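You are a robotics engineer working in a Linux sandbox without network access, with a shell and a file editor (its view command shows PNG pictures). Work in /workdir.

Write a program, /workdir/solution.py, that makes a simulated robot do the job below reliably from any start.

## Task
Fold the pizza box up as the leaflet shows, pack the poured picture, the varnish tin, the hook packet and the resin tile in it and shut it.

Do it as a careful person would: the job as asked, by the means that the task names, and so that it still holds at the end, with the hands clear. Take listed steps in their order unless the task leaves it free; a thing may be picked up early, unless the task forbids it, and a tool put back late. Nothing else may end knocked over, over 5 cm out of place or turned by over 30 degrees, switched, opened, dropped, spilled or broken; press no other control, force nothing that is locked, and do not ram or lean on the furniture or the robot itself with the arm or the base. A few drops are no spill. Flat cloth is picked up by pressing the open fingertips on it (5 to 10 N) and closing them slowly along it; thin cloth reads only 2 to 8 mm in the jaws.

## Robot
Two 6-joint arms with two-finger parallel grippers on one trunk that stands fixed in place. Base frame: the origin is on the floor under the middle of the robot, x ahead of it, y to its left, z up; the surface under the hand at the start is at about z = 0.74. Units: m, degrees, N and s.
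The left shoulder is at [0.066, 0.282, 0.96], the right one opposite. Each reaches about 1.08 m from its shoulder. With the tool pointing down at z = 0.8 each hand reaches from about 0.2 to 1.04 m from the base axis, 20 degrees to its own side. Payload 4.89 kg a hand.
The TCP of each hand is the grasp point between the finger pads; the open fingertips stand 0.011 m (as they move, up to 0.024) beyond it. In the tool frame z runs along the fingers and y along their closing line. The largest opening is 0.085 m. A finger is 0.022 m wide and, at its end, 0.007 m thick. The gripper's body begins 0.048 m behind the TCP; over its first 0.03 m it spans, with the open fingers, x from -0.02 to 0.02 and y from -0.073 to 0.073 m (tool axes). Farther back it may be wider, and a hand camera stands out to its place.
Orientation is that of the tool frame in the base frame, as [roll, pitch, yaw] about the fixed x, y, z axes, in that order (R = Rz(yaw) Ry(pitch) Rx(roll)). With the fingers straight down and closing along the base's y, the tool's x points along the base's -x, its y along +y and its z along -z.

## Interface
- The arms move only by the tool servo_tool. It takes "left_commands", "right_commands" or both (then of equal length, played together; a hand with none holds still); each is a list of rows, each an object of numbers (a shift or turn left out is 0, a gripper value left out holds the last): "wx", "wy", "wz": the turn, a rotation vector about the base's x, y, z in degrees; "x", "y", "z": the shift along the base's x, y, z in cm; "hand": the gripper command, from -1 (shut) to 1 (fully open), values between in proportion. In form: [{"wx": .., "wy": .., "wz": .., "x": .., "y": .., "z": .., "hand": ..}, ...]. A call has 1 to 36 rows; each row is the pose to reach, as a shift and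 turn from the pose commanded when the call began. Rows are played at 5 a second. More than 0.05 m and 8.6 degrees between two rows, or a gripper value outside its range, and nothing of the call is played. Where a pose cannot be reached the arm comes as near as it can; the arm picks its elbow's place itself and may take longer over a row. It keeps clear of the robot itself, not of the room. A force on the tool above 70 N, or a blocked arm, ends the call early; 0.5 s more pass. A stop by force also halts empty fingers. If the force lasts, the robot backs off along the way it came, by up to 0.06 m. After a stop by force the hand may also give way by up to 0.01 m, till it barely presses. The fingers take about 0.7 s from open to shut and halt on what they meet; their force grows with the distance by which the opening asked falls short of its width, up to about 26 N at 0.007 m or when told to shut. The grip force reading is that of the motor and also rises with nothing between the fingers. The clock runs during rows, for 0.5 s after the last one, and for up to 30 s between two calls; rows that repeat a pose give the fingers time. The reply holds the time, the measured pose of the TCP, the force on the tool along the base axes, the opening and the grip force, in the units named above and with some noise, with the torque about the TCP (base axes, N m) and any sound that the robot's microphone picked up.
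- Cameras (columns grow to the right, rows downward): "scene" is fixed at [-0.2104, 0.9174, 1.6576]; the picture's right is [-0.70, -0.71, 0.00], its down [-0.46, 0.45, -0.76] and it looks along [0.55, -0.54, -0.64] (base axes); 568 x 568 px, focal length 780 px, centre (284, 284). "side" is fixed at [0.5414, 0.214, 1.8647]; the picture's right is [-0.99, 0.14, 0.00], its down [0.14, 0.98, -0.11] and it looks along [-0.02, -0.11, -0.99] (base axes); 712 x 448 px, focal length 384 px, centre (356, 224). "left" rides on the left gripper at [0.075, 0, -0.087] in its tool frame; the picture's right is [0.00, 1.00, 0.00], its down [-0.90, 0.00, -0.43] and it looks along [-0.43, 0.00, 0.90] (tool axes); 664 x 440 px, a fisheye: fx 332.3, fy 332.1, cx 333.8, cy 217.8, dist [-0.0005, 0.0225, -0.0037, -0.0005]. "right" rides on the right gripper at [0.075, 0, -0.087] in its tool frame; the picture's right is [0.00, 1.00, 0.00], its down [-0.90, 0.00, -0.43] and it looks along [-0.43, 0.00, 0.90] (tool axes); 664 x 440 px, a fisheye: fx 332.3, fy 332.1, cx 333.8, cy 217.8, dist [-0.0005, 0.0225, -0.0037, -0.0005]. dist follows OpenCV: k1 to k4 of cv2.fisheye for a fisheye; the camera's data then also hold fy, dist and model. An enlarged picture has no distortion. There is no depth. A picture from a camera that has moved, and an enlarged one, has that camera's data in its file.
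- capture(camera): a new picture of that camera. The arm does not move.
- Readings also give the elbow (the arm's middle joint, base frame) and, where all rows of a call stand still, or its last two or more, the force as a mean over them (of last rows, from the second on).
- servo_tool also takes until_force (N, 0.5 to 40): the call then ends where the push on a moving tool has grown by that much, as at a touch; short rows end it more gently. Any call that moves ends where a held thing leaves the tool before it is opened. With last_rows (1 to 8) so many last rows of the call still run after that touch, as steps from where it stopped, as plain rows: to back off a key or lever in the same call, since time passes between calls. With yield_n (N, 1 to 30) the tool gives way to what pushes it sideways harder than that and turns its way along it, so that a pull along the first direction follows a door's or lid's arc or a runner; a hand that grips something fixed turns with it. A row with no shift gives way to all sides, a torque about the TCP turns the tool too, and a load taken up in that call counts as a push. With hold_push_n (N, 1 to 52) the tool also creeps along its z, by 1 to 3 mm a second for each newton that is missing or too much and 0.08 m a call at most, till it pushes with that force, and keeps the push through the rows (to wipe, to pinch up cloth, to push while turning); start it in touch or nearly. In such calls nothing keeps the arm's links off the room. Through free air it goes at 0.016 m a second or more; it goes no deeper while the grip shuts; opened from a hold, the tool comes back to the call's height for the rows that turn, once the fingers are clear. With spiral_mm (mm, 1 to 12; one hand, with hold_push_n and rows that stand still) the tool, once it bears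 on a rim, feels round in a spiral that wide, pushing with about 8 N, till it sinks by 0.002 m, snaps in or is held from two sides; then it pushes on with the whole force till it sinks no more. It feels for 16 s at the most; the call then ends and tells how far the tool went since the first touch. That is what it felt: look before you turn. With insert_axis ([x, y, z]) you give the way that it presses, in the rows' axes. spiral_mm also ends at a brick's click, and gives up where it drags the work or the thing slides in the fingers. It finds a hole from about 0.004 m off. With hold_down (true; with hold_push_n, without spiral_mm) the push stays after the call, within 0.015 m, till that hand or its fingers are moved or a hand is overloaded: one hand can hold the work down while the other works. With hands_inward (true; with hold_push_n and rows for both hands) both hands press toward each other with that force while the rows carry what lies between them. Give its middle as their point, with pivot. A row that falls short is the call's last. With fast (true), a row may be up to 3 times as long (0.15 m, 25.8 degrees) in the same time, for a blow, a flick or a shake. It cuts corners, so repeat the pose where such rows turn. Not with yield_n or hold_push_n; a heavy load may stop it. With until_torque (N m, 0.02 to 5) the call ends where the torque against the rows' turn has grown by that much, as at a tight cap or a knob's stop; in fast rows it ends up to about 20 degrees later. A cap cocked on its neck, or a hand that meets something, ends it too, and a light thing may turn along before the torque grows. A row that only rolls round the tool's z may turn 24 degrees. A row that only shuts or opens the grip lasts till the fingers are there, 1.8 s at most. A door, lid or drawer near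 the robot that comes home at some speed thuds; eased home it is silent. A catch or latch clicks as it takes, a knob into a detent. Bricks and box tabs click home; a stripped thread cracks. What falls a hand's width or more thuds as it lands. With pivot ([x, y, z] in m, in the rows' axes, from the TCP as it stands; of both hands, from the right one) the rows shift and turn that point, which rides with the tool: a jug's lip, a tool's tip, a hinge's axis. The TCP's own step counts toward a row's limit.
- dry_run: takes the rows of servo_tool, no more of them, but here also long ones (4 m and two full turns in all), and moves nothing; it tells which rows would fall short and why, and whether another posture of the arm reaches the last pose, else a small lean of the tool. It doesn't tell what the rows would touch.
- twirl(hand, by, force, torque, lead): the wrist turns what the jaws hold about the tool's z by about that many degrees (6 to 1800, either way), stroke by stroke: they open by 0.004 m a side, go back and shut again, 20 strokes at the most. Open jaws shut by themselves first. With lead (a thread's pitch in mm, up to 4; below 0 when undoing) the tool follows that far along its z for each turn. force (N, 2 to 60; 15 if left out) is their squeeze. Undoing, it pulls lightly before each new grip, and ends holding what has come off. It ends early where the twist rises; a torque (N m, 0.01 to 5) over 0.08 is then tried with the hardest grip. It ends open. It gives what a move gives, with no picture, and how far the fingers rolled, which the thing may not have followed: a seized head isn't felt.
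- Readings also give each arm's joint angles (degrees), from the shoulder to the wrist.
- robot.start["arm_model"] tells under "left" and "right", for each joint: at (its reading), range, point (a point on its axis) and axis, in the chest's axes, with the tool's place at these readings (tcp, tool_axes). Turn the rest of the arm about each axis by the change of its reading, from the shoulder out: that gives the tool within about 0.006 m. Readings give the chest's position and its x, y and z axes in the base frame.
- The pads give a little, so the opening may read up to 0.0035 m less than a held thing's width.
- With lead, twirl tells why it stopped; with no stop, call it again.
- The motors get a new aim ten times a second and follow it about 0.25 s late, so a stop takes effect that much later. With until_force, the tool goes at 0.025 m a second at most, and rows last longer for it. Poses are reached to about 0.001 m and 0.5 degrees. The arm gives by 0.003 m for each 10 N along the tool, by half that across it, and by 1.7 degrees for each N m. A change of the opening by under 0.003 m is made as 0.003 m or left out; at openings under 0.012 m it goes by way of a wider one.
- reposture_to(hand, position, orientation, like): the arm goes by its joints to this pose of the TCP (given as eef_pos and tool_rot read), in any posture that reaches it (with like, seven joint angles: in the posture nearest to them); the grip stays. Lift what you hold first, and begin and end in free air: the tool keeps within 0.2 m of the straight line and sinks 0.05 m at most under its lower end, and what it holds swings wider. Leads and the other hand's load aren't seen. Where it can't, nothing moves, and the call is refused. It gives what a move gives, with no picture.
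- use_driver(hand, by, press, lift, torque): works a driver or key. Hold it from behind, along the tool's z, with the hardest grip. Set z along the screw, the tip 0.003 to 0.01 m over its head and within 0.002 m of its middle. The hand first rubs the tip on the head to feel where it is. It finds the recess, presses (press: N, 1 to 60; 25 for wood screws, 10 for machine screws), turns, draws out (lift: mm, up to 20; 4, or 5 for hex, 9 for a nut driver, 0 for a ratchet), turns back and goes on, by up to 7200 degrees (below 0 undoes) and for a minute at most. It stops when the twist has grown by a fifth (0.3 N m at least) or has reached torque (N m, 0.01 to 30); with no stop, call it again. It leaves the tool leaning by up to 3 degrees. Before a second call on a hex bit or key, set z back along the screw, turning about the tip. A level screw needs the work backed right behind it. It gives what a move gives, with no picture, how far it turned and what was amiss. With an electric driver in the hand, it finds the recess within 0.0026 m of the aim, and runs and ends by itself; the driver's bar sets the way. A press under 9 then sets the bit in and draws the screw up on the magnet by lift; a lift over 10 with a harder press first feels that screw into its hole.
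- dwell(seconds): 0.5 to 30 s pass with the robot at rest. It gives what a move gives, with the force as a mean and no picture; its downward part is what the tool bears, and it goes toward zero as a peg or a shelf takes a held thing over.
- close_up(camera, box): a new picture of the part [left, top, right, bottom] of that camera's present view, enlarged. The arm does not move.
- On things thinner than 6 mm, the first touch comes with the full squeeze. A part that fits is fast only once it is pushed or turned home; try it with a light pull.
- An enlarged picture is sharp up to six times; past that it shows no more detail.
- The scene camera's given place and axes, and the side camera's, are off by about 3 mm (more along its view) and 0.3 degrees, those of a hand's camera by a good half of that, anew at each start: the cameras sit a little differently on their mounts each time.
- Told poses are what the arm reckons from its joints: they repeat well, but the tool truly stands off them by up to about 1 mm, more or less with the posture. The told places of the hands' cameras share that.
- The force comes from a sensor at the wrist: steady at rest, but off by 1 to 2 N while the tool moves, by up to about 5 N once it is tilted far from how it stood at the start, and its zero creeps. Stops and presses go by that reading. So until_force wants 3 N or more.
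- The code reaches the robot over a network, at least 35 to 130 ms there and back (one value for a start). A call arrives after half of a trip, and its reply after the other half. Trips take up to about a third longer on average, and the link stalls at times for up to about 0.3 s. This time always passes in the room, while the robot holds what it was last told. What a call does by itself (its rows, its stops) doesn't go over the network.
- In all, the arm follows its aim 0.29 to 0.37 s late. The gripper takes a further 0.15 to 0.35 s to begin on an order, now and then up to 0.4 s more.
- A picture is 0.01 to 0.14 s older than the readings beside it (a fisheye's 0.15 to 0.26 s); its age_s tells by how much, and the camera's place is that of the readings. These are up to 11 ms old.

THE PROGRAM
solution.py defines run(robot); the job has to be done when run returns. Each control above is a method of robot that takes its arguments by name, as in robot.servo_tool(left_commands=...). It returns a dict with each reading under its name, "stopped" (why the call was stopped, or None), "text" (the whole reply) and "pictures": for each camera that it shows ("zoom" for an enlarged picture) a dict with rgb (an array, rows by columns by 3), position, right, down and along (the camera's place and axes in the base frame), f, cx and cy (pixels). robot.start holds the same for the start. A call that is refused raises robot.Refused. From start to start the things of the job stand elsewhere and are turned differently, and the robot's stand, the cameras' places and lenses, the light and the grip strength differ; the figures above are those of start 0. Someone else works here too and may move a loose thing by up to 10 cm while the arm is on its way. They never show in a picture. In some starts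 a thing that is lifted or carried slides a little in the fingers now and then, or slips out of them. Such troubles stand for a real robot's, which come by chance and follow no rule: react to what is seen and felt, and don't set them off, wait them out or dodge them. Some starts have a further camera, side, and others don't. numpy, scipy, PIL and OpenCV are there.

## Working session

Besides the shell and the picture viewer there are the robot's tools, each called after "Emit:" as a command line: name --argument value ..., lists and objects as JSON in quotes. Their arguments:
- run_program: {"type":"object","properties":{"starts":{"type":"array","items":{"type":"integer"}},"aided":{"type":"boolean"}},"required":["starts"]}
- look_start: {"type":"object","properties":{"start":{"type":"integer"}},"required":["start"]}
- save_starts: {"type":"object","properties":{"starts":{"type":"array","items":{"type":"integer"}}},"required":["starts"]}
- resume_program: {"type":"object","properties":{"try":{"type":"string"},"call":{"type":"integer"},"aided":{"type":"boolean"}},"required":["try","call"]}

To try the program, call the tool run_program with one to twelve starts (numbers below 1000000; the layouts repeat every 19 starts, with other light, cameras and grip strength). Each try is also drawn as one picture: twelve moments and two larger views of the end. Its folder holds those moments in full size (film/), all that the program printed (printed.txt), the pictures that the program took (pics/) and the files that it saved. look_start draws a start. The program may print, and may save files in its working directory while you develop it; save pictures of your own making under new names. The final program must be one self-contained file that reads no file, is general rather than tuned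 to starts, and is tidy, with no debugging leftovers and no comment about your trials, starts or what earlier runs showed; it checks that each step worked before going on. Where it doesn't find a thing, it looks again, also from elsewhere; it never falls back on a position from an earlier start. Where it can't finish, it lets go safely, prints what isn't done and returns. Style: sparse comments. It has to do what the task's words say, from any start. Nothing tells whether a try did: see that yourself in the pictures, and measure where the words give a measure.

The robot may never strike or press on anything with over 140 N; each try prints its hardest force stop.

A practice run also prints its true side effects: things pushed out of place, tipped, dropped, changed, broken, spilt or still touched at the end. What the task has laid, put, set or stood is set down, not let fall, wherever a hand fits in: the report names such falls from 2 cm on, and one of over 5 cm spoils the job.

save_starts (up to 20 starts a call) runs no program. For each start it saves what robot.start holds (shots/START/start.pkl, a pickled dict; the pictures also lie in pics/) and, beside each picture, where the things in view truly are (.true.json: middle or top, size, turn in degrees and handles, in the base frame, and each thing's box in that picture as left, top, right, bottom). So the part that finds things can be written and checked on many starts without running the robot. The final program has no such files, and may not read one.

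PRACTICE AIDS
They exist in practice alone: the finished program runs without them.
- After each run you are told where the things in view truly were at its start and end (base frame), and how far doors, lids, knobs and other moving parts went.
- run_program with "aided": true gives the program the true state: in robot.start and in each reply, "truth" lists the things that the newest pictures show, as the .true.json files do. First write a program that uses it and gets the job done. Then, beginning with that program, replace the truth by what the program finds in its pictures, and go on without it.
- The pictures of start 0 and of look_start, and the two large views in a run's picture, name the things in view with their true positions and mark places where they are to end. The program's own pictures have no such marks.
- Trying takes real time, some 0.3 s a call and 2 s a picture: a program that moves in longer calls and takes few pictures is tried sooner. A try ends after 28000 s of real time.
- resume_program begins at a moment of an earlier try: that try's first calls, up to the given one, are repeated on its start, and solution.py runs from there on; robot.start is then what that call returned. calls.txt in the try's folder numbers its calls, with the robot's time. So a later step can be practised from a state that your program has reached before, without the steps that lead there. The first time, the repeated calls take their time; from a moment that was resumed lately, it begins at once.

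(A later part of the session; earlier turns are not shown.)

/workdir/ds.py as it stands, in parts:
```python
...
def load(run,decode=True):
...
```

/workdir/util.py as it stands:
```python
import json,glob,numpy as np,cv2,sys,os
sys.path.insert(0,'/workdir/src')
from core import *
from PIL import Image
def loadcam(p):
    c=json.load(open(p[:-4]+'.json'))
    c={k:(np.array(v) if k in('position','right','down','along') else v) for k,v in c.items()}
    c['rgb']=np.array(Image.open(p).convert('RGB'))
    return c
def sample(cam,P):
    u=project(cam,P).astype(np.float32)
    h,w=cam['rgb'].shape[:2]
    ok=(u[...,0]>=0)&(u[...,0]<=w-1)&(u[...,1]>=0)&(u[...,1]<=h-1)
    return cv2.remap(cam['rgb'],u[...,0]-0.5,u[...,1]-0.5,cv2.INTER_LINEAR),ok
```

```bash
cd /workdir && cat src/aid.py
```

```text
import pickle, traceback, time
NAMES = {'picture': 'poured picture', 'tin': 'varnish tin', 'hooks': 'hook packet', 'tile': 'resin tile'}
EDGES = [.38,.38,.58,.43,.43,.38,.48,.48,.53,.43,.58,.43,.48,.53,.43,.38,.48,.48,.43]
DATA = []
STAGE = ['']


def truth(r):
    return {t['name'].replace('pizza box ', ''): t for t in r.get('truth', [])}


def log(*a):
    with open('log.txt', 'a') as f:
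        print(*a, file=f)


def fmt(v, k=1, d=0):
    return '[' + ' '.join(f'{x * k:.{d}f}' for x in v) + ']'


def short(n):
    return ''.join(w[0] for w in n.split()) if n != 'lid' else 'lid'


def true_frame(T, table=0.74):
    c = np.array(T['pizza box']['centre'])
    yaw = T['pizza box']['yaw'] + 90
    for n in ('lid flap', 'lid', 'inner wall'):
        if n in T and T[n]['pivot'][2] < 0.745:
            d = (np.array(T[n]['pivot']) - c) * (1 if n != 'inner wall' else -1)
            if abs(wrap(heading(d) - yaw)) < 0.7:
                yaw = heading(d)
                break
    return Frame([c[0], c[1], table], yaw)


def dev_note(self, tag='', T=None):
    A = self.A
    T = T or truth(A.last)
    B = np.column_stack([self.u, self.v, UP])
    s = ' '.join(f"{'F' if h == self.F else 'L'}{fmt(self.box.local(A.pos(h)), 1000)}f{fmt(B.T @ A.force(h))}w{A.width(h) * 1000:.0f}" for h in (self.F, self.L) if A.pos(h)[2] < 0.86 or np.linalg.norm(A.force(h)) > 4)
    b = T.get('pizza box')
    extra = [l[:120] for l in A.last['text'].split('\n') if (':' not in l or any(k in l for k in ('sound', 'reach', 'stop', 'click', 'short', 'heard'))) and 'so far' not in l]
    log(f"{A.last.get('clock'):.0f} {tag} {s}", ' '.join(f"{short(n)}={t['now']:.0f}" for n, t in sorted(T.items()) if 'now' in t and abs(t['now']) > 0.6 and short(n) in SHOW.get(STAGE[0], short(n))),
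        '' if b is None else f"box{fmt(self.box.local(b['centre'])[:2], 1000)}y{wrap(b['yaw'] + 90 - self.box.yaw):.0f}" + (f"t{b['tilt']}" if b['tilt'] else ''), extra if extra else '')


SHOW = {'fold_front': 'fw wt iw ls rs lfe rfe', 'crease_lid': 'llw rlw lf lid bw', 'raise_lid': 'llw rlw lf lid bw', 'pack': 'bw lid', 'shut': 'llw rlw lf lid bw lbe rbe'}


def snap(self, tag, hands=HANDS):
    A, T, new = self.A, {}, []
    for h in hands:
        r = self.robot.capture(camera=h)
        c = dict(r['pictures'][h])
        c['rgb'] = cv2.imencode('.png', c['rgb'])[1]
        T.update(truth(r))
        new.append(dict(tag=tag, stage=STAGE[0], hand=h, cam=c, clock=r.get('clock'), p={k: A.pos(k) for k in HANDS}, R={k: A.ori(k) for k in HANDS}, g={k: A.width(k) for k in HANDS}))
    T.update(truth(self.robot.capture(camera='side' if 'side' in self.robot.start['pictures'] else 'scene')))
    with open('data.pkl', 'ab') as f:
        for d in new:
            pickle.dump(dict(d, truth=T), f)
    return T


def dev_locate(self):
    T = snap(self, 'box')
    self.note('seen', T)
    self.box = true_frame(T)


def set_item(self, T, name):
    t = T.get(NAMES[name])
    if t:
        self.items[name] = (np.array(t['centre'][:2] + [t['foot_top_z'][0]]), t['yaw'] + (90 if name == 'picture' else 0))
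    return t


def dev_see_item(self, h, name):
    T = snap(self, 'item ' + name, [h])
    t = set_item(self, T, name)
    log('  item', name, t and (fmt(self.box.local(t['centre']), 1000), round(wrap(t['yaw'] - self.box.yaw)), t['tilt']))


def dev_see_held(self, h, name):
    T = snap(self, 'held ' + name, [h])
    t = T.get(NAMES[name])
    log('  held', name, t and (fmt((np.array(t['centre']) - self.A.pos(h)) @ self.A.ori(h), 1000), t['tilt']), f'w{self.A.width(h) * 1000:.0f}')


def pinkness(rgb):
    r, g, b = np.moveaxis(rgb.astype(np.float32) + 5, -1, 0)
    return (r > 1.25 * g) & (b > 1.05 * g) & (r > 1.05 * b)


def dev_edge(pics):
    xs = np.arange(0.3, 0.7, 0.002)
    X, Y = np.meshgrid(xs, np.arange(-0.6, 0.6, 0.004), indexing='ij')
    n = 0
    for c in pics.values():
        q = project(c, np.stack([X, Y, 0 * X + 0.74], -1)).astype(np.float32)
        n = n + pinkness(cv2.remap(c['rgb'], q[..., 0], q[..., 1], cv2.INTER_LINEAR)).sum(1)
    e = xs[np.argmax(np.convolve(n, np.ones(5), 'same'))] - 0.007
    return round((e - 0.38) / 0.05) * 0.05 + 0.38


def dev_survey(self, move=True):
    A, R = self.A, tool(-UP, [-1, 0, 0])
    self.edge = dev_edge({c: self.robot.capture(camera=c)['pictures'][c] for c in ('scene',) + HANDS})
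    T = {}
    for x in (0.5, self.edge + 0.27) if move else (0,):
        if move:
            A.move(left=([x, 0.27, 1.08], R), right=([x, -0.27, 1.08], R), rest=2)
        T.update(snap(self, 'survey'))
    self.box = true_frame(T)
    self.F, self.L = ('left', 'right') if self.v[1] < 0 else ('right', 'left')
    for n in NAMES:
        set_item(self, T, n)
    log('edge', self.edge, 'box', self.box.o, self.box.yaw)


Job.note, Job.locate, Job.see_item, Job.see_held, Job.survey = dev_note, dev_locate, dev_see_item, dev_see_held, dev_survey


def dev_run(robot, first=0, last=9):
    J = Job(robot)
    try:
        J.survey(first == 0)
        if first == 0:
            J.view_blank()
        for step in J.steps()[first:last]:
            STAGE[0] = step.__name__
            log('==', step.__name__)
            step()
    except Exception:
        log(traceback.format_exc())
    return J
```

```bash
cd /workdir && cat t_lib.py ds.py && cat t_track.py t_cal.py t_items.py t_close.py t_misc.py | cut -c1-220
```

```text
import sys,glob,time,numpy as np,cv2
from ds import *
src=open('src/core.py').read()+open('src/see.py').read()
exec(src)
def true_frame(T, table=0.74):
    c = np.array(T['pizza box']['centre']); yaw = T['pizza box']['yaw'] + 90
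    for n in ('lid flap', 'lid', 'inner wall'):
        if n in T and T[n]['pivot'][2] < 0.745:
            d = (np.array(T[n]['pivot']) - c) * (1 if n != 'inner wall' else -1)
            if abs(wrap(heading(d) - yaw)) < 0.7:
                yaw = heading(d); break
    return Frame([c[0], c[1], table], yaw)
def true_angles(T,box):
    a={}
    for n,t in T.items():
        if 'now' not in t: continue
        s=int(np.sign(box.local(t['centre'])[0]))
        k={'front wall':'front','wall top':'top','inner wall':'inner','back wall':'back','lid':'lid','lid flap':'flap'}.get(n)
        if k is None: k=('side',s) if 'side' in n else ('wing',s) if 'wing' in n else ('ear',s,-1 if 'front' in n else 1)
        a[k]=t['now']
    return a
def shot_of(e): return Shot(e['hand'],e['cam'],{h:(e['p'][h],e['R'][h],e['g'][h]) for h in HANDS})
def draw(shot,box,angles,k=2,mask=False):
    im=cv2.resize(shot.rgb,None,fx=k,fy=k,interpolation=cv2.INTER_CUBIC)
    E=Edges(shot,box,angles)
    for q,n,s in zip(E.q,E.n,E.signed):
        c=(q+0.5)*k-0.5
        cv2.circle(im,tuple(np.int32(c*16)),24,(255,0,0) if s else (0,0,255),-1,cv2.LINE_AA,4)
    return im
import pickle,cv2,glob,numpy as np
def load(run,decode=True):
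    out=[]
    with open(run+'/data.pkl','rb') as f:
        while True:
            try: d=pickle.load(f)
            except EOFError: break
            out+= d if isinstance(d,list) else [d]
    for e in out:
        if decode: e['cam']['rgb']=cv2.imdecode(e['cam']['rgb'],cv2.IMREAD_COLOR)
        if isinstance(e['truth'],list): e['truth']={t['name'].replace('pizza box ',''):t for t in e['truth']}
    return out
def save(im,name='m.jpg'): cv2.imwrite('/workdir/v/'+name,np.ascontiguousarray(im[...,::-1]),[cv2.IMWRITE_JPEG_QUALITY,88])
def grid(ims,cols,w=498,labels=None):
    ims=[cv2.resize(i,(w,int(round(i.shape[0]*w/i.shape[1]))),interpolation=cv2.INTER_AREA) for i in ims]
    for i,l in zip(ims,labels or []): cv2.putText(i,str(l),(5,18),0,0.55,(255,0,0),2)
    ims+=[ims[0]*0]*(-len(ims)%cols)
    return np.vstack([np.hstack(ims[i:i+cols]) for i in range(0,len(ims),cols)])
from t_lib import *
import pickle,sys
M=pickle.load(open('mounts.pkl','rb'))
rng=np.random.default_rng(0)
def nm(n): return n if isinstance(n,str) else n[0][0]+''.join('+' if k>0 else '-' for k in n[1:])
ALL={}
for run in sys.argv[1:]:
    run='runs/035_start'+run; D=load(run); A={}; prev={}
    ev=[(D[i],D[i+1]) for i in range(len(D)-1) if D[i]['tag']=='box' and D[i]['hand']=='left']
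    for j,(a,b) in enumerate(ev):
        T=a['truth']
        if 'pizza box' not in T or T['pizza box']['tilt']: continue
        b0=true_frame(T); A.update(true_angles(T,b0))
        A={k:v for k,v in A.items() if abs(v)>0.6}
        if A.get('inner',0)>45: A.update({'front':90,('side',1):90,('side',-1):90,'top':90,'inner':90})
        shots=[shot_of(e) for e in (a,b)]
        for s in shots: s.mount(M[run][s.name])
        sw={}
        for n in PANELS:
            if n in A and abs(A[n]-prev.get(n,0))>8 and not (A.get('inner',0)>45 and n in('front','top','inner')) and not (n[0]=='ear' and A[n]<0): sw[n]=(-50 if n[0]=='ear' else 0,120)
        guess={**prev,**{k:v+rng.normal()*2*(v!=90) for k,v in A.items()}}
        t=time.time()
        c,an=fit_box(shots,nudged(b0,[*rng.uniform(-.008,.008,2),rng.uniform(-2,2)]),guess,sw)
        ag=agreement(shots,c,an)
        err=b0.local(c.o)[:2]*1000
        ALL.setdefault((j,a['stage']),[]).append([*err,wrap(c.yaw-b0.yaw),ag.mean(),len(ag)])
        bad=[f'{nm(n)}={an[n]:.0f}/{A.get(n,0):.0f}' for n in an if abs(an[n]-A.get(n,0))>4]
        if bad or abs(err).max()>2 or ag.mean()<0.7: print(run[14:],j,a['stage'],np.round(err,1),'%.1f ag %.2f n %d t %.1f'%(wrap(c.yaw-b0.yaw),ag.mean(),len(ag),time.time()-t),*bad)
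        prev=dict(A)
for k,v in sorted(ALL.items()):
    if len(v)>2: v=np.array(v); print(*k,len(v),'mean',np.round(v[:,:3].mean(0),1),'sd',np.round(v[:,:3].std(0),1),'ag %.2f'%v[:,3].min(),int(v[:,4].min()))
from t_lib import *
import pickle
M={}
for run in sorted(glob.glob('runs/03[3-5]_*')):
    D=load(run)
    k=[i for i,e in enumerate(D) if e['stage']=='fold_sides']
    if not k: continue
    S=D[k[0]-2:k[0]+2]
    T={}
    for e in S: T.update(e['truth'])
    b0=true_frame(T); shots=[shot_of(e) for e in S]
    out=[]
    for sub in (shots[:1],shots[1:2],shots):
        c=slide(sub,nudged(b0,[0.004,0.004,1]),{},PANELS); c,_=refine(sub,c,{},[])
        out.append(np.round(b0.local(c.o)[:2]*1000,1))
    m={}
    c,_=refine(shots,c,{},[],m)
    ag=agreement(shots,c,{})
    res=np.concatenate([peaks(Edges(s,c,{}).contrast(2))[0] for s in shots])
    M[run]=m
    print(run[5:],*out,'cal',np.round(b0.local(c.o)[:2]*1000,1),round(wrap(c.yaw-b0.yaw),2),'ag %.2f n %d med %.2f mad %.2f'%(ag.mean(),len(ag),np.median(res),np.median(abs(res))),*[np.round(m[h]*1000,1) for h in HANDS])
pickle.dump(M,open('mounts.pkl','wb'))
from t_lib import *
NAMES = {'picture': 'poured picture', 'tin': 'varnish tin', 'hooks': 'hook packet', 'tile': 'resin tile'}
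EDGES = [.38,.38,.58,.43,.43,.38,.48,.48,.53,.43,.58,.43,.48,.53,.43,.38,.48,.48,.43]
HULL = np.array([(s * u, v) for s in (1, -1) for u, v in ((0.0845, -0.199), (0.1375, -0.1525), (0.1375, 0.1485), (0.1255, 0.3045), (0.0695, 0.366))])
for run in sorted(glob.glob('runs/03[35]_*')):
    D=load(run); S=[e for e in D if e['tag']=='survey'][:4]
    T={}
    for e in S: T.update(e['truth'])
    edge=EDGES[int(run.split('start')[1])%19]; b=true_frame(T); shots=[shot_of(e) for e in S]
    taken=[np.array([b.at(*q) for q in HULL])[:,:2]]; out=[]; t0=time.time()
    for name in ('picture','hooks','tile','tin'):
        c=np.array(T[NAMES[name]]['centre'])
        p,yaw,sc=search_item(shots,name,(edge,-0.62),(edge+0.5,0.62),0.74,taken)
        taken.append(footprint(name,p,yaw,0.02))
        p2,_,s2=search_item(shots,name,(edge,-0.62),(edge+0.5,0.62),0.74,taken)
        out.append('%s %.0f %.2f/%.2f'%(name,np.linalg.norm((p-c)[:2])*1000,sc,s2)+(' @%.2f %.2f'%(p2[0]-edge,p2[1]) if name=='picture' else ''))
    print(run[9:],' | '.join(out),'%.1f'%(time.time()-t0))
from t_lib import *
import pickle,collections
NAMES = {'picture': 'poured picture', 'tin': 'varnish tin', 'hooks': 'hook packet', 'tile': 'resin tile'}
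M=pickle.load(open('mounts.pkl','rb')); R=collections.defaultdict(list)
for run in sorted(glob.glob('runs/03[35]_*')):
    for i,e in enumerate(load(run)):
        if not e['tag'].startswith('item'): continue
        name=e['tag'][5:]; t=e['truth'].get(NAMES[name])
        if not t or t['tilt'] or t['foot_top_z'][0]>0.745: continue
        s=shot_of(e); s.mount(M.get(run,{}).get(s.name,np.zeros(6)))
        c=np.array(t['centre']); ty=t['yaw']+90*(name=='picture'); fl=t['foot_top_z'][0]
        if np.linalg.norm(c[:2]-e['p'][s.name][:2])>0.12 or not s.sees(c[None])[0] or ('start32' in run and i>19): continue
        t0=time.time()
        p,yaw,sc=search_item([s],name,c-0.11,c+0.11,fl)
        p,yaw,q=fit_item(s,name,p,yaw); t1=time.time()-t0
        p2,y2,s2=search_item([s],name,c-0.11,c+0.11,fl,[footprint(name,c,ty,0.01)])
        q2=fit_item(s,name,p2,y2)[2]
        err=np.linalg.norm((p-c)[:2])*1000; ye=0 if name=='tin' else wrap(yaw-ty,90 if name=='tile' else 180)
        R[name,fl>0.741,s.eye[2]>0.92].append([err,abs(ye),sc,q,s2,q2,t1])
        if err>3 or abs(ye)>3 or q<0.55 or sc<0.55: print(run[9:],i,name,'err %.1f %.1f sc %.2f q %.2f false %.2f %.2f'%(err,ye,sc,q,s2,q2))
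for k,v in sorted(R.items()):
    v=np.array(v); print(k[0],'box' if k[1] else 'table','high' if k[2] else 'low',len(v),'err %.1f/%.1f yaw %.1f sc %.2f q %.2f false %.2f %.2f t %.1f'%(np.median(v[:,0]),v[:,0].max(),v[:,1].max(),v[:,2].min(),v[:,3].mi
from t_lib import *
import pickle
M=pickle.load(open('mounts.pkl','rb'))
EDGES = [.38,.38,.58,.43,.43,.38,.48,.48,.53,.43,.58,.43,.48,.53,.43,.38,.48,.48,.43]
out=[]
for run in sorted(glob.glob('runs/03[35]_*')):
    D=load(run); e=find_edge([shot_of(e) for e in D[:2]],0.74); e4=find_edge([shot_of(e) for e in D[:4]],0.74); t=EDGES[int(run.split('start')[1])%19]
    out.append((e and round((e-t)*1000),e4 and round((e4-t)*1000)))
print(out)
rng=np.random.default_rng(1); C={}
for st in (8,25,30,34):
    run=f'runs/035_start{st}'; D=load(run); A={}
    ev=[(D[i],D[i+1]) for i in range(len(D)-1) if D[i]['tag']=='box' and D[i]['hand']=='left']
    for j,(a,b) in enumerate(ev):
        T=a['truth']; b0=true_frame(T); A.update(true_angles(T,b0)); A={k:v for k,v in A.items() if abs(v)>0.6}
        if A.get('inner',0)>45: A.update({'front':90,('side',1):90,('side',-1):90,'top':90,'inner':90})
        if j>=21: A['back']=31; A['lid']=4
        shots=[shot_of(e) for e in (a,b)]
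        for s in shots: s.mount(M[run][s.name])
        if j==27:
            A.update(back=88,lid=92,flap=87)
            c,an=fit_box(shots,b0,A,{'lid':(40,96)}); print('shut',round(an['lid']),round(an['back']),np.round(b0.local(c.o)*1000,1),'%.2f'%clarity(shots,c,an),'%.2f'%agreement(shots,c,an,['lid']).mean()); continue
        c,an=fit_box(shots,b0,A,{}); good=clarity(shots,c,an)
        d=level(rng.uniform(0,360))*rng.uniform(0.03,0.1); w=nudged(b0,[d[0],d[1],rng.uniform(-10,10)])
        c,an=fit_box(shots,w,A,{}); bad=clarity(shots,c,an) if np.linalg.norm(c.o-b0.o)>0.004 else 0
        r=search_box(shots,w.o-0.13,w.o+0.13,0.74,A,w.yaw+np.arange(-30,31,3)); c,an=fit_box(shots,r,A,{})
        C.setdefault(j,[]).append((good,bad,np.linalg.norm(c.o-b0.o)*1000))
print(' | '.join('%d %.2f %.2f %.0f'%(j,np.min(v,0)[0],*np.max(v,0)[1:]) for j,v in C.items()))
```

```bash
cd /workdir && W=170 ./L 25 make XXX 035 | head -150; ls runs | tail -12
```

```text
#### /workdir/runs/035_start25
== make_room
  item tin ('[-198 -118 9]', 134, 0)
  item tin ('[-198 -118 9]', 134, 0)
20 gripped tin F[-198 -118 25]f[0 1 0]w46  box[0 0]y-0 
  held tin ('[0 0 16]', 0) w46
29 down F[-43 -330 25]f[0 1 1]w46  box[0 0]y-0 ['stopped in row 13 (left hand): the force on the tool changed by as much as was asked; the commanded pose now lies on the'
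  item tin ('[-43 -330 9]', 155, 0)
  item tile ('[151 341 8]', -4, 0)
  item tile ('[151 341 8]', -4, 0)
46 gripped tile L[151 340 25]f[-1 1 1]w42  box[0 0]y-0 
  held tile ('[-1 1 17]', 0) w42
53 down L[183 417 25]f[0 1 1]w42  box[0 0]y-0 ['stopped in row 13 (right hand): the force on the tool changed by as much as was asked; the commanded pose now lies on th']
  item tile ('[184 416 8]', 20, 0)
== draw_blank
63 notch F[103 -166 23]f[-0 0 2]w0 L[95 340 23]f[0 1 3]w0  box[0 0]y-0 
69 drawn F[-101 -141 23]f[2 -0 3]w0 L[64 339 23]f[2 2 3]w0  box[-138 43]y20 
72 seen   box[-2 -7]y0 
== fold_sides
81 hold L[1 65 24]f[-6 3 51]w42  box[0 0]y-0 
86 seen L[1 65 24]f[-6 3 51]w42  box[0 0]y1 
93 under F[-104 -52 48]f[-6 -3 -2]w41 L[2 65 23]f[-1 2 48]w43 rs=43 box[5 1]y-2 
97 over F[-41 -50 31]f[-22 -2 27]w46 L[2 65 23]f[-1 2 50]w44 rbe=-79 rfe=-79 rs=162 box[6 1]y-2 
110 seen L[3 65 23]f[1 2 50]w44 rbe=-45 rfe=-45 rs=96 box[8 1]y-2 
118 pried F[107 -52 51]f[12 -3 2]w42 L[-4 64 23]f[-2 3 51]w43 ls=35 rbe=-45 rs=96 box[-2 -1]y1 
122 under F[104 -51 49]f[5 1 -3]w41 L[-4 64 23]f[-3 3 51]w43 ls=49 rbe=-45 rs=96 box[-2 -1]y1 
126 over F[43 -50 32]f[15 -0 20]w45 L[-4 64 23]f[-2 2 51]w43 lbe=-77 lfe=-77 ls=161 rbe=-45 rfe=-45 rs=96 box[-3 -1]y1 
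138 seen L[-4 64 23]f[-3 3 51]w43 lbe=-45 lfe=-44 ls=95 rbe=-45 rfe=-45 rs=96 box[-3 -1]y1 
== fold_ears
149 hold L[0 250 24]f[-3 2 26]w40 lfe=-44 ls=95 rfe=-45 box[-1 1]y0 
151 seen L[0 250 24]f[-3 2 26]w40 lfe=-44 ls=95 rfe=-45 box[-1 1]y0 
156 ear in F[105 -133 48]f[1 0 -0]w5 L[1 249 24]f[-3 1 25]w40 lfe=-21 ls=93 box[0 0]y0 
161 ear over F[70 -58 48]f[-1 -0 -0]w5 L[1 249 24]f[-3 2 26]w40 lfe=146 ls=88 box[0 0]y0 
176 seen L[1 249 24]f[-3 1 25]w40 lfe=86 rfe=-45 rs=96 box[0 0]y0 
187 ear in F[-104 -133 48]f[-0 0 -0]w6 L[1 249 24]f[-3 2 25]w40 rfe=-22 rs=95 box[0 0]y0 
192 ear over F[-69 -58 49]f[1 0 1]w6 L[1 249 24]f[-3 1 25]w40 lfe=86 rfe=145 rs=89 wt=1 box[0 0]y0 
208 seen L[1 249 24]f[-3 2 25]w40 lfe=86 rfe=85 rs=89 wt=1 box[0 0]y0 
217 hold F[1 -160 25]f[-3 -1 25]w42 L[-1 250 111]f[-0 1 -0]w39 lfe=86 rfe=85 box[0 0]y0 
220 seen F[1 -160 25]f[-3 -1 24]w42 lbe=-45 lfe=86 ls=88 rbe=-45 rfe=85 rs=89 box[0 0]y0 
224 ear in F[1 -160 25]f[-3 -1 25]w42 L[105 132 49]f[0 1 0]w6 lbe=-20 lfe=86 ls=88 rfe=85 box[0 0]y0 
230 ear over F[1 -160 25]f[-3 -1 25]w42 L[70 59 50]f[-1 1 -0]w6 lbe=146 lfe=86 ls=88 rbe=-45 rfe=85 rs=89 box[0 0]y0 
245 seen F[1 -160 25]f[-3 -1 24]w42 lbe=86 lfe=86 ls=87 rbe=-45 rfe=85 rs=89 box[0 0]y0 
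255 ear in F[1 -160 25]f[-3 -1 24]w42 L[-104 132 50]f[0 1 1]w5 lfe=86 rbe=-19 rfe=85 rs=89 box[0 0]y0 
261 ear over F[1 -160 25]f[-3 -1 25]w42 L[-69 58 50]f[-0 1 0]w5 lbe=86 lfe=86 ls=87 rbe=146 rfe=85 rs=88 box[0 0]y0 
276 seen F[1 -160 25]f[-3 -0 25]w42 lbe=86 lfe=86 ls=87 rbe=86 rfe=85 rs=88 box[0 0]y0 
== fold_front
287 hold L[-0 54 24]f[-4 2 35]w42 lfe=86 ls=87 rfe=85 rs=88 box[0 0]y0 
291 seen L[0 54 24]f[-4 2 35]w42 lfe=86 ls=87 rfe=85 rs=88 box[0 0]y0 
301 pried F[-1 -150 87]f[-0 0 -0]w40 L[0 54 24]f[-3 3 35]w42 fw=1 iw=-1 lfe=86 ls=87 rfe=85 rs=88 wt=-1 box[0 0]y0 
306 under F[-0 -188 54]f[1 -16 4]w42 L[0 55 24]f[-3 6 36]w42 iw=14 lfe=86 ls=87 rfe=85 rs=88 wt=14 box[1 1]y0 
311 front up F[-1 -81 93]f[0 -2 1]w40 L[0 55 24]f[-2 5 35]w42 fw=88 iw=23 lfe=89 ls=87 rfe=89 rs=88 wt=6 box[1 1]y0 
316 seen L[1 55 24]f[-2 4 35]w42 fw=42 iw=18 lfe=86 ls=87 rfe=85 rs=88 wt=2 box[1 0]y0 
323 up F[-0 -135 83]f[-1 -1 0]w42 L[-0 55 24]f[-2 2 35]w42 fw=79 iw=22 lfe=88 ls=87 rfe=89 rs=88 wt=4 box[0 0]y0 
324 45 F[-0 -104 80]f[-2 -2 3]w42 L[-0 55 24]f[-2 2 35]w42 fw=90 iw=37 lfe=90 ls=87 rfe=90 rs=88 wt=13 box[0 0]y0 
326 85 F[0 -91 67]f[-0 -1 4]w43 L[-0 55 24]f[-2 2 35]w42 fw=90 iw=44 lfe=90 ls=87 rfe=90 rs=88 wt=43 box[0 0]y0 
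328 105 F[-0 -88 58]f[-1 -1 4]w44 L[-0 55 24]f[-2 2 36]w42 fw=90 iw=44 lfe=90 ls=88 rfe=90 rs=88 wt=61 box[0 0]y0 
331 120 F[0 -86 53]f[1 1 4]w41 L[-0 55 24]f[-2 2 35]w42 fw=90 iw=44 lfe=90 ls=88 rfe=90 rs=88 wt=74 box[0 0]y0 
333 150 F[0 -85 43]f[-1 1 4]w30 L[-0 55 24]f[-2 2 35]w42 fw=88 iw=47 lfe=90 ls=90 rfe=90 rs=90 wt=97 box[0 0]y0 
336 low F[-0 -81 25]f[-0 3 3]w37 L[-0 55 24]f[-2 1 35]w42 fw=88 iw=48 lfe=90 ls=90 rfe=90 rs=90 wt=97 box[0 0]y0 
350 pinched F[-0 -94 27]f[-1 -1 1]w9 L[-0 55 24]f[-2 1 35]w42 fw=90 iw=108 lfe=90 ls=90 rfe=90 rs=90 wt=72 box[0 0]y0 
354 seen L[-0 55 24]f[-2 1 35]w42 fw=90 iw=103 lfe=90 ls=90 rfe=90 rs=90 wt=76 box[0 0]y0 
360 seated F[-0 -89 74]f[-5 -0 20]w0 L[-0 55 24]f[-1 1 34]w42 fw=90 iw=88 lfe=90 ls=90 rfe=90 rs=90 wt=92 box[0 0]y0 ['heard: click, click']
363 seen L[-0 54 24]f[-2 1 34]w42 fw=89 iw=88 lfe=90 ls=90 rfe=90 rs=90 wt=92 box[0 0]y0 
== crease_lid
379 hold F[1 170 24]f[-3 -3 50]w42  box[0 0]y0 
382 seen F[1 170 24]f[-3 -3 50]w42  box[0 0]y0 
390 under F[1 170 24]f[-3 -6 50]w42 L[-95 286 45]f[-4 2 -3]w41 rlw=47 box[0 0]y1 
393 over F[1 170 24]f[-3 -6 49]w42 L[-39 285 36]f[-0 1 6]w41 rlw=160 box[0 0]y1 
405 seen F[2 170 24]f[-3 -5 49]w42 rlw=96 box[0 0]y1 
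412 pried F[-1 170 24]f[-4 -4 50]w42 L[97 286 46]f[12 3 3]w42 llw=35 rlw=96 box[1 1]y-1 
417 under F[-1 170 24]f[-4 -4 50]w42 L[97 285 47]f[6 2 -0]w41 llw=47 rlw=96 box[1 1]y-1 
420 over F[-1 170 24]f[-4 -3 49]w42 L[41 285 36]f[1 -0 6]w41 llw=158 rlw=96 box[1 1]y-1 
432 seen F[-1 170 24]f[-3 -3 49]w42 llw=94 rlw=96 box[1 1]y-1 
444 hold F[40 175 23]f[-5 -3 48]w43 llw=94 rlw=95 box[0 -1]y-1 
444 seen F[40 175 23]f[-5 -3 48]w43 llw=94 rlw=95 box[0 -1]y-1 
453 pried F[42 175 23]f[-6 -7 48]w43 L[-50 337 46]f[-4 18 8]w43 llw=94 lf=35 rlw=95 box[2 -2]y-0 
458 under F[42 175 23]f[-5 -7 48]w43 L[-50 335 45]f[0 3 -1]w40 llw=94 lf=51 rlw=95 box[2 -2]y-0 
461 over F[42 175 23]f[-5 -7 48]w43 L[-50 306 57]f[1 3 2]w40 llw=94 lf=97 rlw=95 box[2 -2]y-0 
475 seen F[42 175 23]f[-6 -7 48]w43 llw=94 lf=56 rlw=95 box[2 -2]y-0 
== raise_lid
481 seen  llw=94 lf=56 box[-1 0]y0 
486 brace F[-0 -105 74]f[-4 -1 11]w0 llw=94 lf=56 box[0 0]y0 
494 flap gripped F[0 -105 74]f[-3 -1 12]w0 L[0 349 39]f[1 -0 2]w3 llw=94 lf=60 rlw=95 box[0 0]y0 
498 lid up F[1 -105 74]f[-1 0 12]w0 L[-0 70 262]f[3 3 2]w3 llw=94 lid=15 lf=44 box[0 0]y-1 
510 lid free F[0 -106 74]f[-1 1 11]w0 lid=2 lf=56 rlw=95 box[1 -1]y0 
516 seen  lf=56 box[1 -1]y0 
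== pack
  item picture ('[110 -369 8]', -128, 0)
  item picture ('[110 -369 8]', -128, 0)
532 gripped picture F[110 -369 25]f[-0 1 3]w50 lid=2 box[0 0]y0 
  held picture ('[-1 -0 16]', 0) w50
545 down F[0 51 28]f[0 0 0]w50 bw=32 box[0 0]y0 ['stopped in row 23 (left hand): the force on the tool changed by as much as was asked; the commanded pose now lies on the
550 seen  bw=32 lid=2 box[0 0]y0 
  item picture ('[0 51 11]', -180, 0)
  item tin ('[209 -316 9]', 135, 0)
  item tin ('[209 -316 9]', 135, 0)
565 gripped tin F[209 -316 25]f[-0 0 0]w46 lid=2 box[0 0]y0 
  held tin ('[0 -0 16]', 0) w46
578 down F[-49 -24 28]f[-1 0 1]w46 bw=32 box[0 0]y0 ['stopped in row 23 (left hand): the force on the tool changed by as much as was asked; the commanded pose now lies on
583 seen  bw=32 box[0 0]y0 
  item tin ('[-49 -24 12]', 135, 0)
  item hooks ('[36 446 9]', -92, 0)
  item hooks ('[36 446 9]', -92, 0)
605 gripped hooks L[36 446 22]f[1 1 1]w58 bw=32 lid=2 box[0 0]y0 
  held hooks ('[0 0 13]', 0) w58
628 down L[1 -19 26]f[0 1 1]w58 bw=32 box[0 0]y0 ['stopped in row 23 (right hand): the force on the tool changed by as much as was asked; the commanded pose now lies on t
632 seen  bw=32 box[0 0]y0 
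  item hooks ('[2 -19 12]', 0, 0)
  item tile ('[170 463 8]', 0, 0)
  item tile ('[170 463 8]', 0, 0)
652 gripped tile L[170 463 25]f[0 1 1]w42 lid=2 box[0 0]y0 
  held tile ('[-0 1 17]', 0) w42
671 down L[50 -24 28]f[-0 2 1]w42 bw=32 box[0 0]y0 ['stopped in row 23 (right hand): the force on the tool changed by as much as was asked; the commanded pose now lies on
676 seen  bw=32 box[0 0]y0 
  item tile ('[50 -25 11]', 0, 0)
== shut
685 seen  lbe=86 lf=56 rbe=86 box[0 0]y0 
691 brace F[-0 -105 74]f[-3 4 12]w0 lbe=86 lf=56 rbe=86 box[0 0]y0 
698 135 F[-0 -105 74]f[-1 2 12]w0 llw=94 lid=44 lf=56 rlw=95 box[0 0]y0 
701 150 F[-0 -105 74]f[-1 2 13]w0 L[-0 70 76]f[1 1 2]w85 bw=90 lbe=90 lid=58 lf=56 rbe=90 box[0 0]y0 
705 165 F[-0 -146 93]f[0 0 -1]w0 L[-0 65 64]f[0 1 3]w85 bw=90 lbe=90 lid=73 lf=56 rbe=90 box[-0 -1]y0 
708 pushed F[-0 -102 89]f[1 -4 0]w0 L[0 66 68]f[-4 6 12]w86 bw=86 lbe=89 lid=73 lf=95 rbe=89 box[-0 -1]y0 
709 down 168 F[-0 -103 81]f[-1 -3 1]w0 L[0 65 66]f[-1 3 12]w86 bw=86 lbe=89 lid=76 lf=96 rbe=89 box[-0 -1]y0 
711 down 171.5 F[0 -103 77]f[-1 -2 0]w0 L[0 63 62]f[1 1 6]w86 bw=86 lbe=89 lid=82 lf=98 rbe=89 box[-0 -1]y0 
712 down 176 F[0 -104 76]f[-1 -4 0]w0 L[0 61 59]f[-1 4 7]w86 bw=87 lbe=89 lid=85 lf=98 rbe=89 box[1 -1]y0 
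721 home F[-0 -75 77]f[-1 -0 1]w0 L[0 61 57]f[0 1 1]w85 bw=87 lbe=89 lid=92 lf=87 rbe=89 box[1 -1]y0 
738 seen  llw=94 lid=92 lf=87 rlw=95 box[1 -1]y0 
033_start12
033_start3
034_start0
034_start10
035_start21
035_start23
035_start25
035_start28
035_start30
035_start32
035_start34
035_start8
```

```bash
cd /workdir && python3 - <<'E'
import pickle
L=pickle.load(open('layouts.pkl','rb'))
print(type(L))
for i,l in (enumerate(L) if isinstance(L,list) else L.items()):
    print(i,str(l)[:330])
    if i>1: break
E
cat tab.py | head -30; python3 tab.py | cut -c1-200
```

```text
<class 'dict'>
0 {'edge': np.float64(0.37700000000000006), 'T': {'pizza box': {'name': 'pizza box', 'centre': [0.536, 0.169, 0.741], 'size': [0.183, 0.193, 0.003], 'yaw': 173.0, 'tilt': 0, 'foot_top_z': [0.74, 0.743], 'box': [116, 49, 300, 237]}, 'poured picture': {'name': 'poured picture', 'centre': [0.559, 0.478, 0.748], 'size': [0.05, 0.14, 0
1 {'edge': np.float64(0.37900000000000006), 'T': {'pizza box': {'name': 'pizza box', 'centre': [0.572, 0.042, 0.741], 'size': [0.183, 0.193, 0.003], 'yaw': -168.0, 'tilt': 0, 'foot_top_z': [0.74, 0.743], 'box': [39, 27, 206, 206]}, 'poured picture': {'name': 'poured picture', 'centre': [0.689, 0.344, 0.748], 'size': [0.05, 0.14, 0
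2 {'edge': np.float64(0.5790000000000003), 'T': {'pizza box': {'name': 'pizza box', 'centre': [0.754, 0.126, 0.741], 'size': [0.183, 0.193, 0.003], 'yaw': -180.0, 'tilt': 0, 'foot_top_z': [0.74, 0.743], 'box': [69, 168, 197, 288]}, 'poured picture': {'name': 'poured picture', 'centre': [0.709, 0.497, 0.748], 'size': [0.05, 0.14, 0
from util import *
import pickle
def pinkness(rgb):
    r, g, b = np.moveaxis(rgb.astype(np.float32) + 5, -1, 0)
    return (r > 1.25 * g) & (b > 1.05 * g) & (r > 1.05 * b)
xs=np.arange(0.3,0.7,0.002)
X,Y=np.meshgrid(xs,np.arange(-0.6,0.6,0.004),indexing='ij')
out={}
for s in range(19):
    d=pickle.load(open(f'shots/{s}/start.pkl','rb'))['pictures']
    n=0
    for c in d:
        im,ok=sample(d[c],np.stack([X,Y,0*X+0.74],-1)); n=n+(pinkness(im)&ok).sum(1)
    edge=xs[np.argmax(np.convolve(n,np.ones(5),'same'))]-0.007
    T={}
    for f in glob.glob(f'shots/{s}/**/*.true.json',recursive=True):
        j=json.load(open(f)); j=j if isinstance(j,list) else j.get('things',j)
        for t in j: T[t['name']]=t
    b=T['pizza box']; c=np.array(b['centre']); a=np.radians(b['yaw']); v=np.array([-np.sin(a),np.cos(a),0]); u=np.cross(v,UP); u*=np.sign(u[0])
    xf=(c-v*.165)[0]-edge; xl=(c+v*.333)[0]-edge
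    it=' '.join(f"{n.split()[-1][:3]}({T[n]['centre'][0]-edge:.2f},{T[n]['centre'][1]:.2f})" for n in ('poured picture','varnish tin','hook packet','resin tile') if n in T)
    print(s,f'edge {edge:.3f} c({c[0]-edge:.3f},{c[1]:.3f}) yaw {b["yaw"]:.0f} F {xf:.3f} L {xl:.3f}',it, [n for n in T if 'pizza' not in n and n not in ('poured picture','varnish tin','hook packet','resin tile')], list(d))
    out[s]=dict(edge=edge,T=T)
pickle.dump(out,open('layouts.pkl','wb'))Traceback (most recent call last):
  File "/workdir/tab.py", line 13, in <module>
    im,ok=sample(d[c],np.stack([X,Y,0*X+0.74],-1)); n=n+(pinkness(im)&ok).sum(1)
          ~~~~~~^^^^^^^^^^^^^^^^^^^^^^^^^^^^^^^^^^
  File "/workdir/util.py", line 11, in sample
    u=project(cam,P).astype(np.float32)
      ^^^^^^^
NameError: name 'project' is not defined. Did you mean: 'property'?
```

```bash
cd /workdir && cat > t_lay.py <<'E'
import pickle,numpy as np
L=pickle.load(open('layouts.pkl','rb'))
UP=np.array([0,0,1.])
for s,l in L.items():
    T=l['T'];edge=l['edge']
    b=T['pizza box']; c=np.array(b['centre']); a=np.radians(b['yaw']); v=np.array([-np.sin(a),np.cos(a),0])
    xf=(c-v*.165)[0]-edge; xl=(c+v*.333)[0]-edge
    it=' '.join(f"{n.split()[-1][:3]}({T[n]['centre'][0]-edge:.2f},{T[n]['centre'][1]:.2f})" for n in ('poured picture','varnish tin','hook packet','resin tile') if n in T)
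    print(s,f'e {edge:.2f} c({c[0]-edge:.2f},{c[1]:.2f}) yaw {b["yaw"]:.0f} F {xf:.2f} L {xl:.2f}',it,[(n,round(T[n]['centre'][0]-edge,2),round(T[n]['centre'][1],2),T[n]['size']) for n in T if 'pizza' not in n and n not in ('poured picture','varnish tin','hook packet','resin tile')])
E
python3 t_lay.py; python3 - <<'E'
import pickle
d=pickle.load(open('/workdir/shots/5/start.pkl','rb'))
print([k for k in d]); print(d['text'][:1500])
E
```

```text
0 e 0.38 c(0.16,0.17) yaw 173 F 0.18 L 0.12 pic(0.18,0.48) tin(0.30,0.45) pac(0.32,-0.20) til(0.08,-0.27) []
1 e 0.38 c(0.19,0.04) yaw -168 F 0.16 L 0.26 pic(0.31,0.34) tin(0.17,0.34) pac(0.07,-0.36) til(0.33,-0.35) []
2 e 0.58 c(0.17,0.13) yaw -180 F 0.17 L 0.17 pic(0.13,0.50) tin(0.10,0.39) pac(0.20,-0.32) til(0.37,-0.25) []
3 e 0.43 c(0.19,-0.05) yaw -21 F 0.13 L 0.31 pic(0.12,0.37) tin(0.06,0.20) pac(0.04,-0.24) til(0.43,-0.47) []
4 e 0.43 c(0.24,-0.01) yaw 17 F 0.29 L 0.14 pic(0.38,0.38) tin(0.20,0.42) pac(0.41,-0.39) til(0.10,-0.44) []
5 e 0.38 c(0.20,0.11) yaw 174 F 0.22 L 0.16 pic(0.31,0.36) tin(0.21,0.46) pac(0.17,-0.47) til(0.22,-0.38) []
6 e 0.48 c(0.23,-0.03) yaw 160 F 0.29 L 0.12 pic(0.20,0.35) tin(0.08,0.15) pac(0.13,-0.46) til(0.26,-0.40) []
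7 e 0.48 c(0.20,0.01) yaw 170 F 0.23 L 0.14 pic(0.38,0.38) tin(0.31,0.25) pac(0.36,-0.41) til(0.08,-0.49) []
8 e 0.53 c(0.26,0.09) yaw -172 F 0.23 L 0.30 pic(0.17,0.45) tin(0.08,0.34) pac(0.35,-0.36) til(0.14,-0.45) []
9 e 0.43 c(0.13,-0.01) yaw 176 F 0.15 L 0.11 pic(0.34,0.34) tin(0.06,0.25) pac(0.41,-0.32) til(0.08,-0.45) []
10 e 0.58 c(0.15,-0.04) yaw -169 F 0.12 L 0.21 pic(0.31,0.25) tin(0.11,0.26) pac(0.34,-0.48) til(0.15,-0.48) []
11 e 0.43 c(0.25,0.06) yaw -160 F 0.19 L 0.36 pic(0.28,0.42) tin(0.03,0.16) pac(0.14,-0.32) til(0.13,-0.44) []
12 e 0.48 c(0.16,0.02) yaw 149 F 0.24 L -0.01 pic(0.21,0.41) tin(0.08,0.23) pac(0.42,-0.41) til(0.41,-0.31) []
13 e 0.53 c(0.28,0.14) yaw 178 F 0.29 L 0.27 pic(0.45,0.38) tin(0.08,0.03) pac(0.08,-0.32) til(0.31,-0.43) []
14 e 0.43 c(0.25,0.04) yaw 170 F 0.28 L 0.19 pic(0.20,0.52) tin(0.43,0.46) pac(0.10,-0.36) til(0.43,-0.21) []
15 e 0.38 c(0.21,0.16) yaw 154 F 0.28 L 0.06 pic(0.40,0.41) tin(0.15,0.50) pac(0.29,-0.28) til(0.48,-0.24) []
16 e 0.48 c(0.20,0.07) yaw 178 F 0.20 L 0.19 pic(0.27,0.44) tin(0.13,0.40) pac(0.38,-0.26) til(0.06,-0.41) []
17 e 0.48 c(0.12,0.04) yaw 179 F 0.13 L 0.12 pic(0.22,0.36) tin(0.08,0.36) pac(0.21,-0.45) til(0.35,-0.36) []
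18 e 0.43 c(0.23,0.11) yaw 164 F 0.27 L 0.14 pic(0.28,0.41) tin(0.07,0.53) pac(0.31,-0.31) til(0.24,-0.39) []
['stopped', 'text', 'clock', 'left_eef_pos', 'left_tool_rot', 'left_force', 'left_ft_torque', 'left_grip_width', 'left_grip_force', 'left_joint angles', 'left_elbow', 'right_eef_pos', 'right_tool_rot', 'right_force', 'right_ft_torque', 'right_grip_width', 'right_grip_force', 'right_joint angles', 'right_elbow', 'chest position', 'chest axes', 'pictures', 'arm_model']
clock: 0.0
left_eef_pos: [0.6895, 0.3267, 1.0611]
left_tool_rot: [-180.0, 0.0, 179.9]
left_force: [0.0, 0.0, 0.0]
left_ft_torque: [0.0, 0.0, 0.0]
left_grip_width: 0.0853
left_grip_force: 0.1
left_joint angles: [-3.7, 18.5, 0.0, 80.3, 98.8, 90.0, -3.8]
left_elbow: [0.195, 0.4221, 1.363]
right_eef_pos: [0.5164, -0.2176, 1.0713]
right_tool_rot: [-180.0, 0.0, 180.0]
right_force: [0.0, 0.0, 0.0]
right_ft_torque: [0.0, 0.0, 0.0]
right_grip_width: 0.0853
right_grip_force: 0.0
right_joint angles: [8.3, -0.6, 0.0, 101.1, 100.5, 90.0, 8.3]
right_elbow: [0.0551, -0.414, 1.385]
chest position: [0.0, 0.0, 0.9599]
chest axes: [[1.0, 0.0, 0.0], [0.0, 1.0, 0.0], [0.0, 0.0, 1.0]]
```

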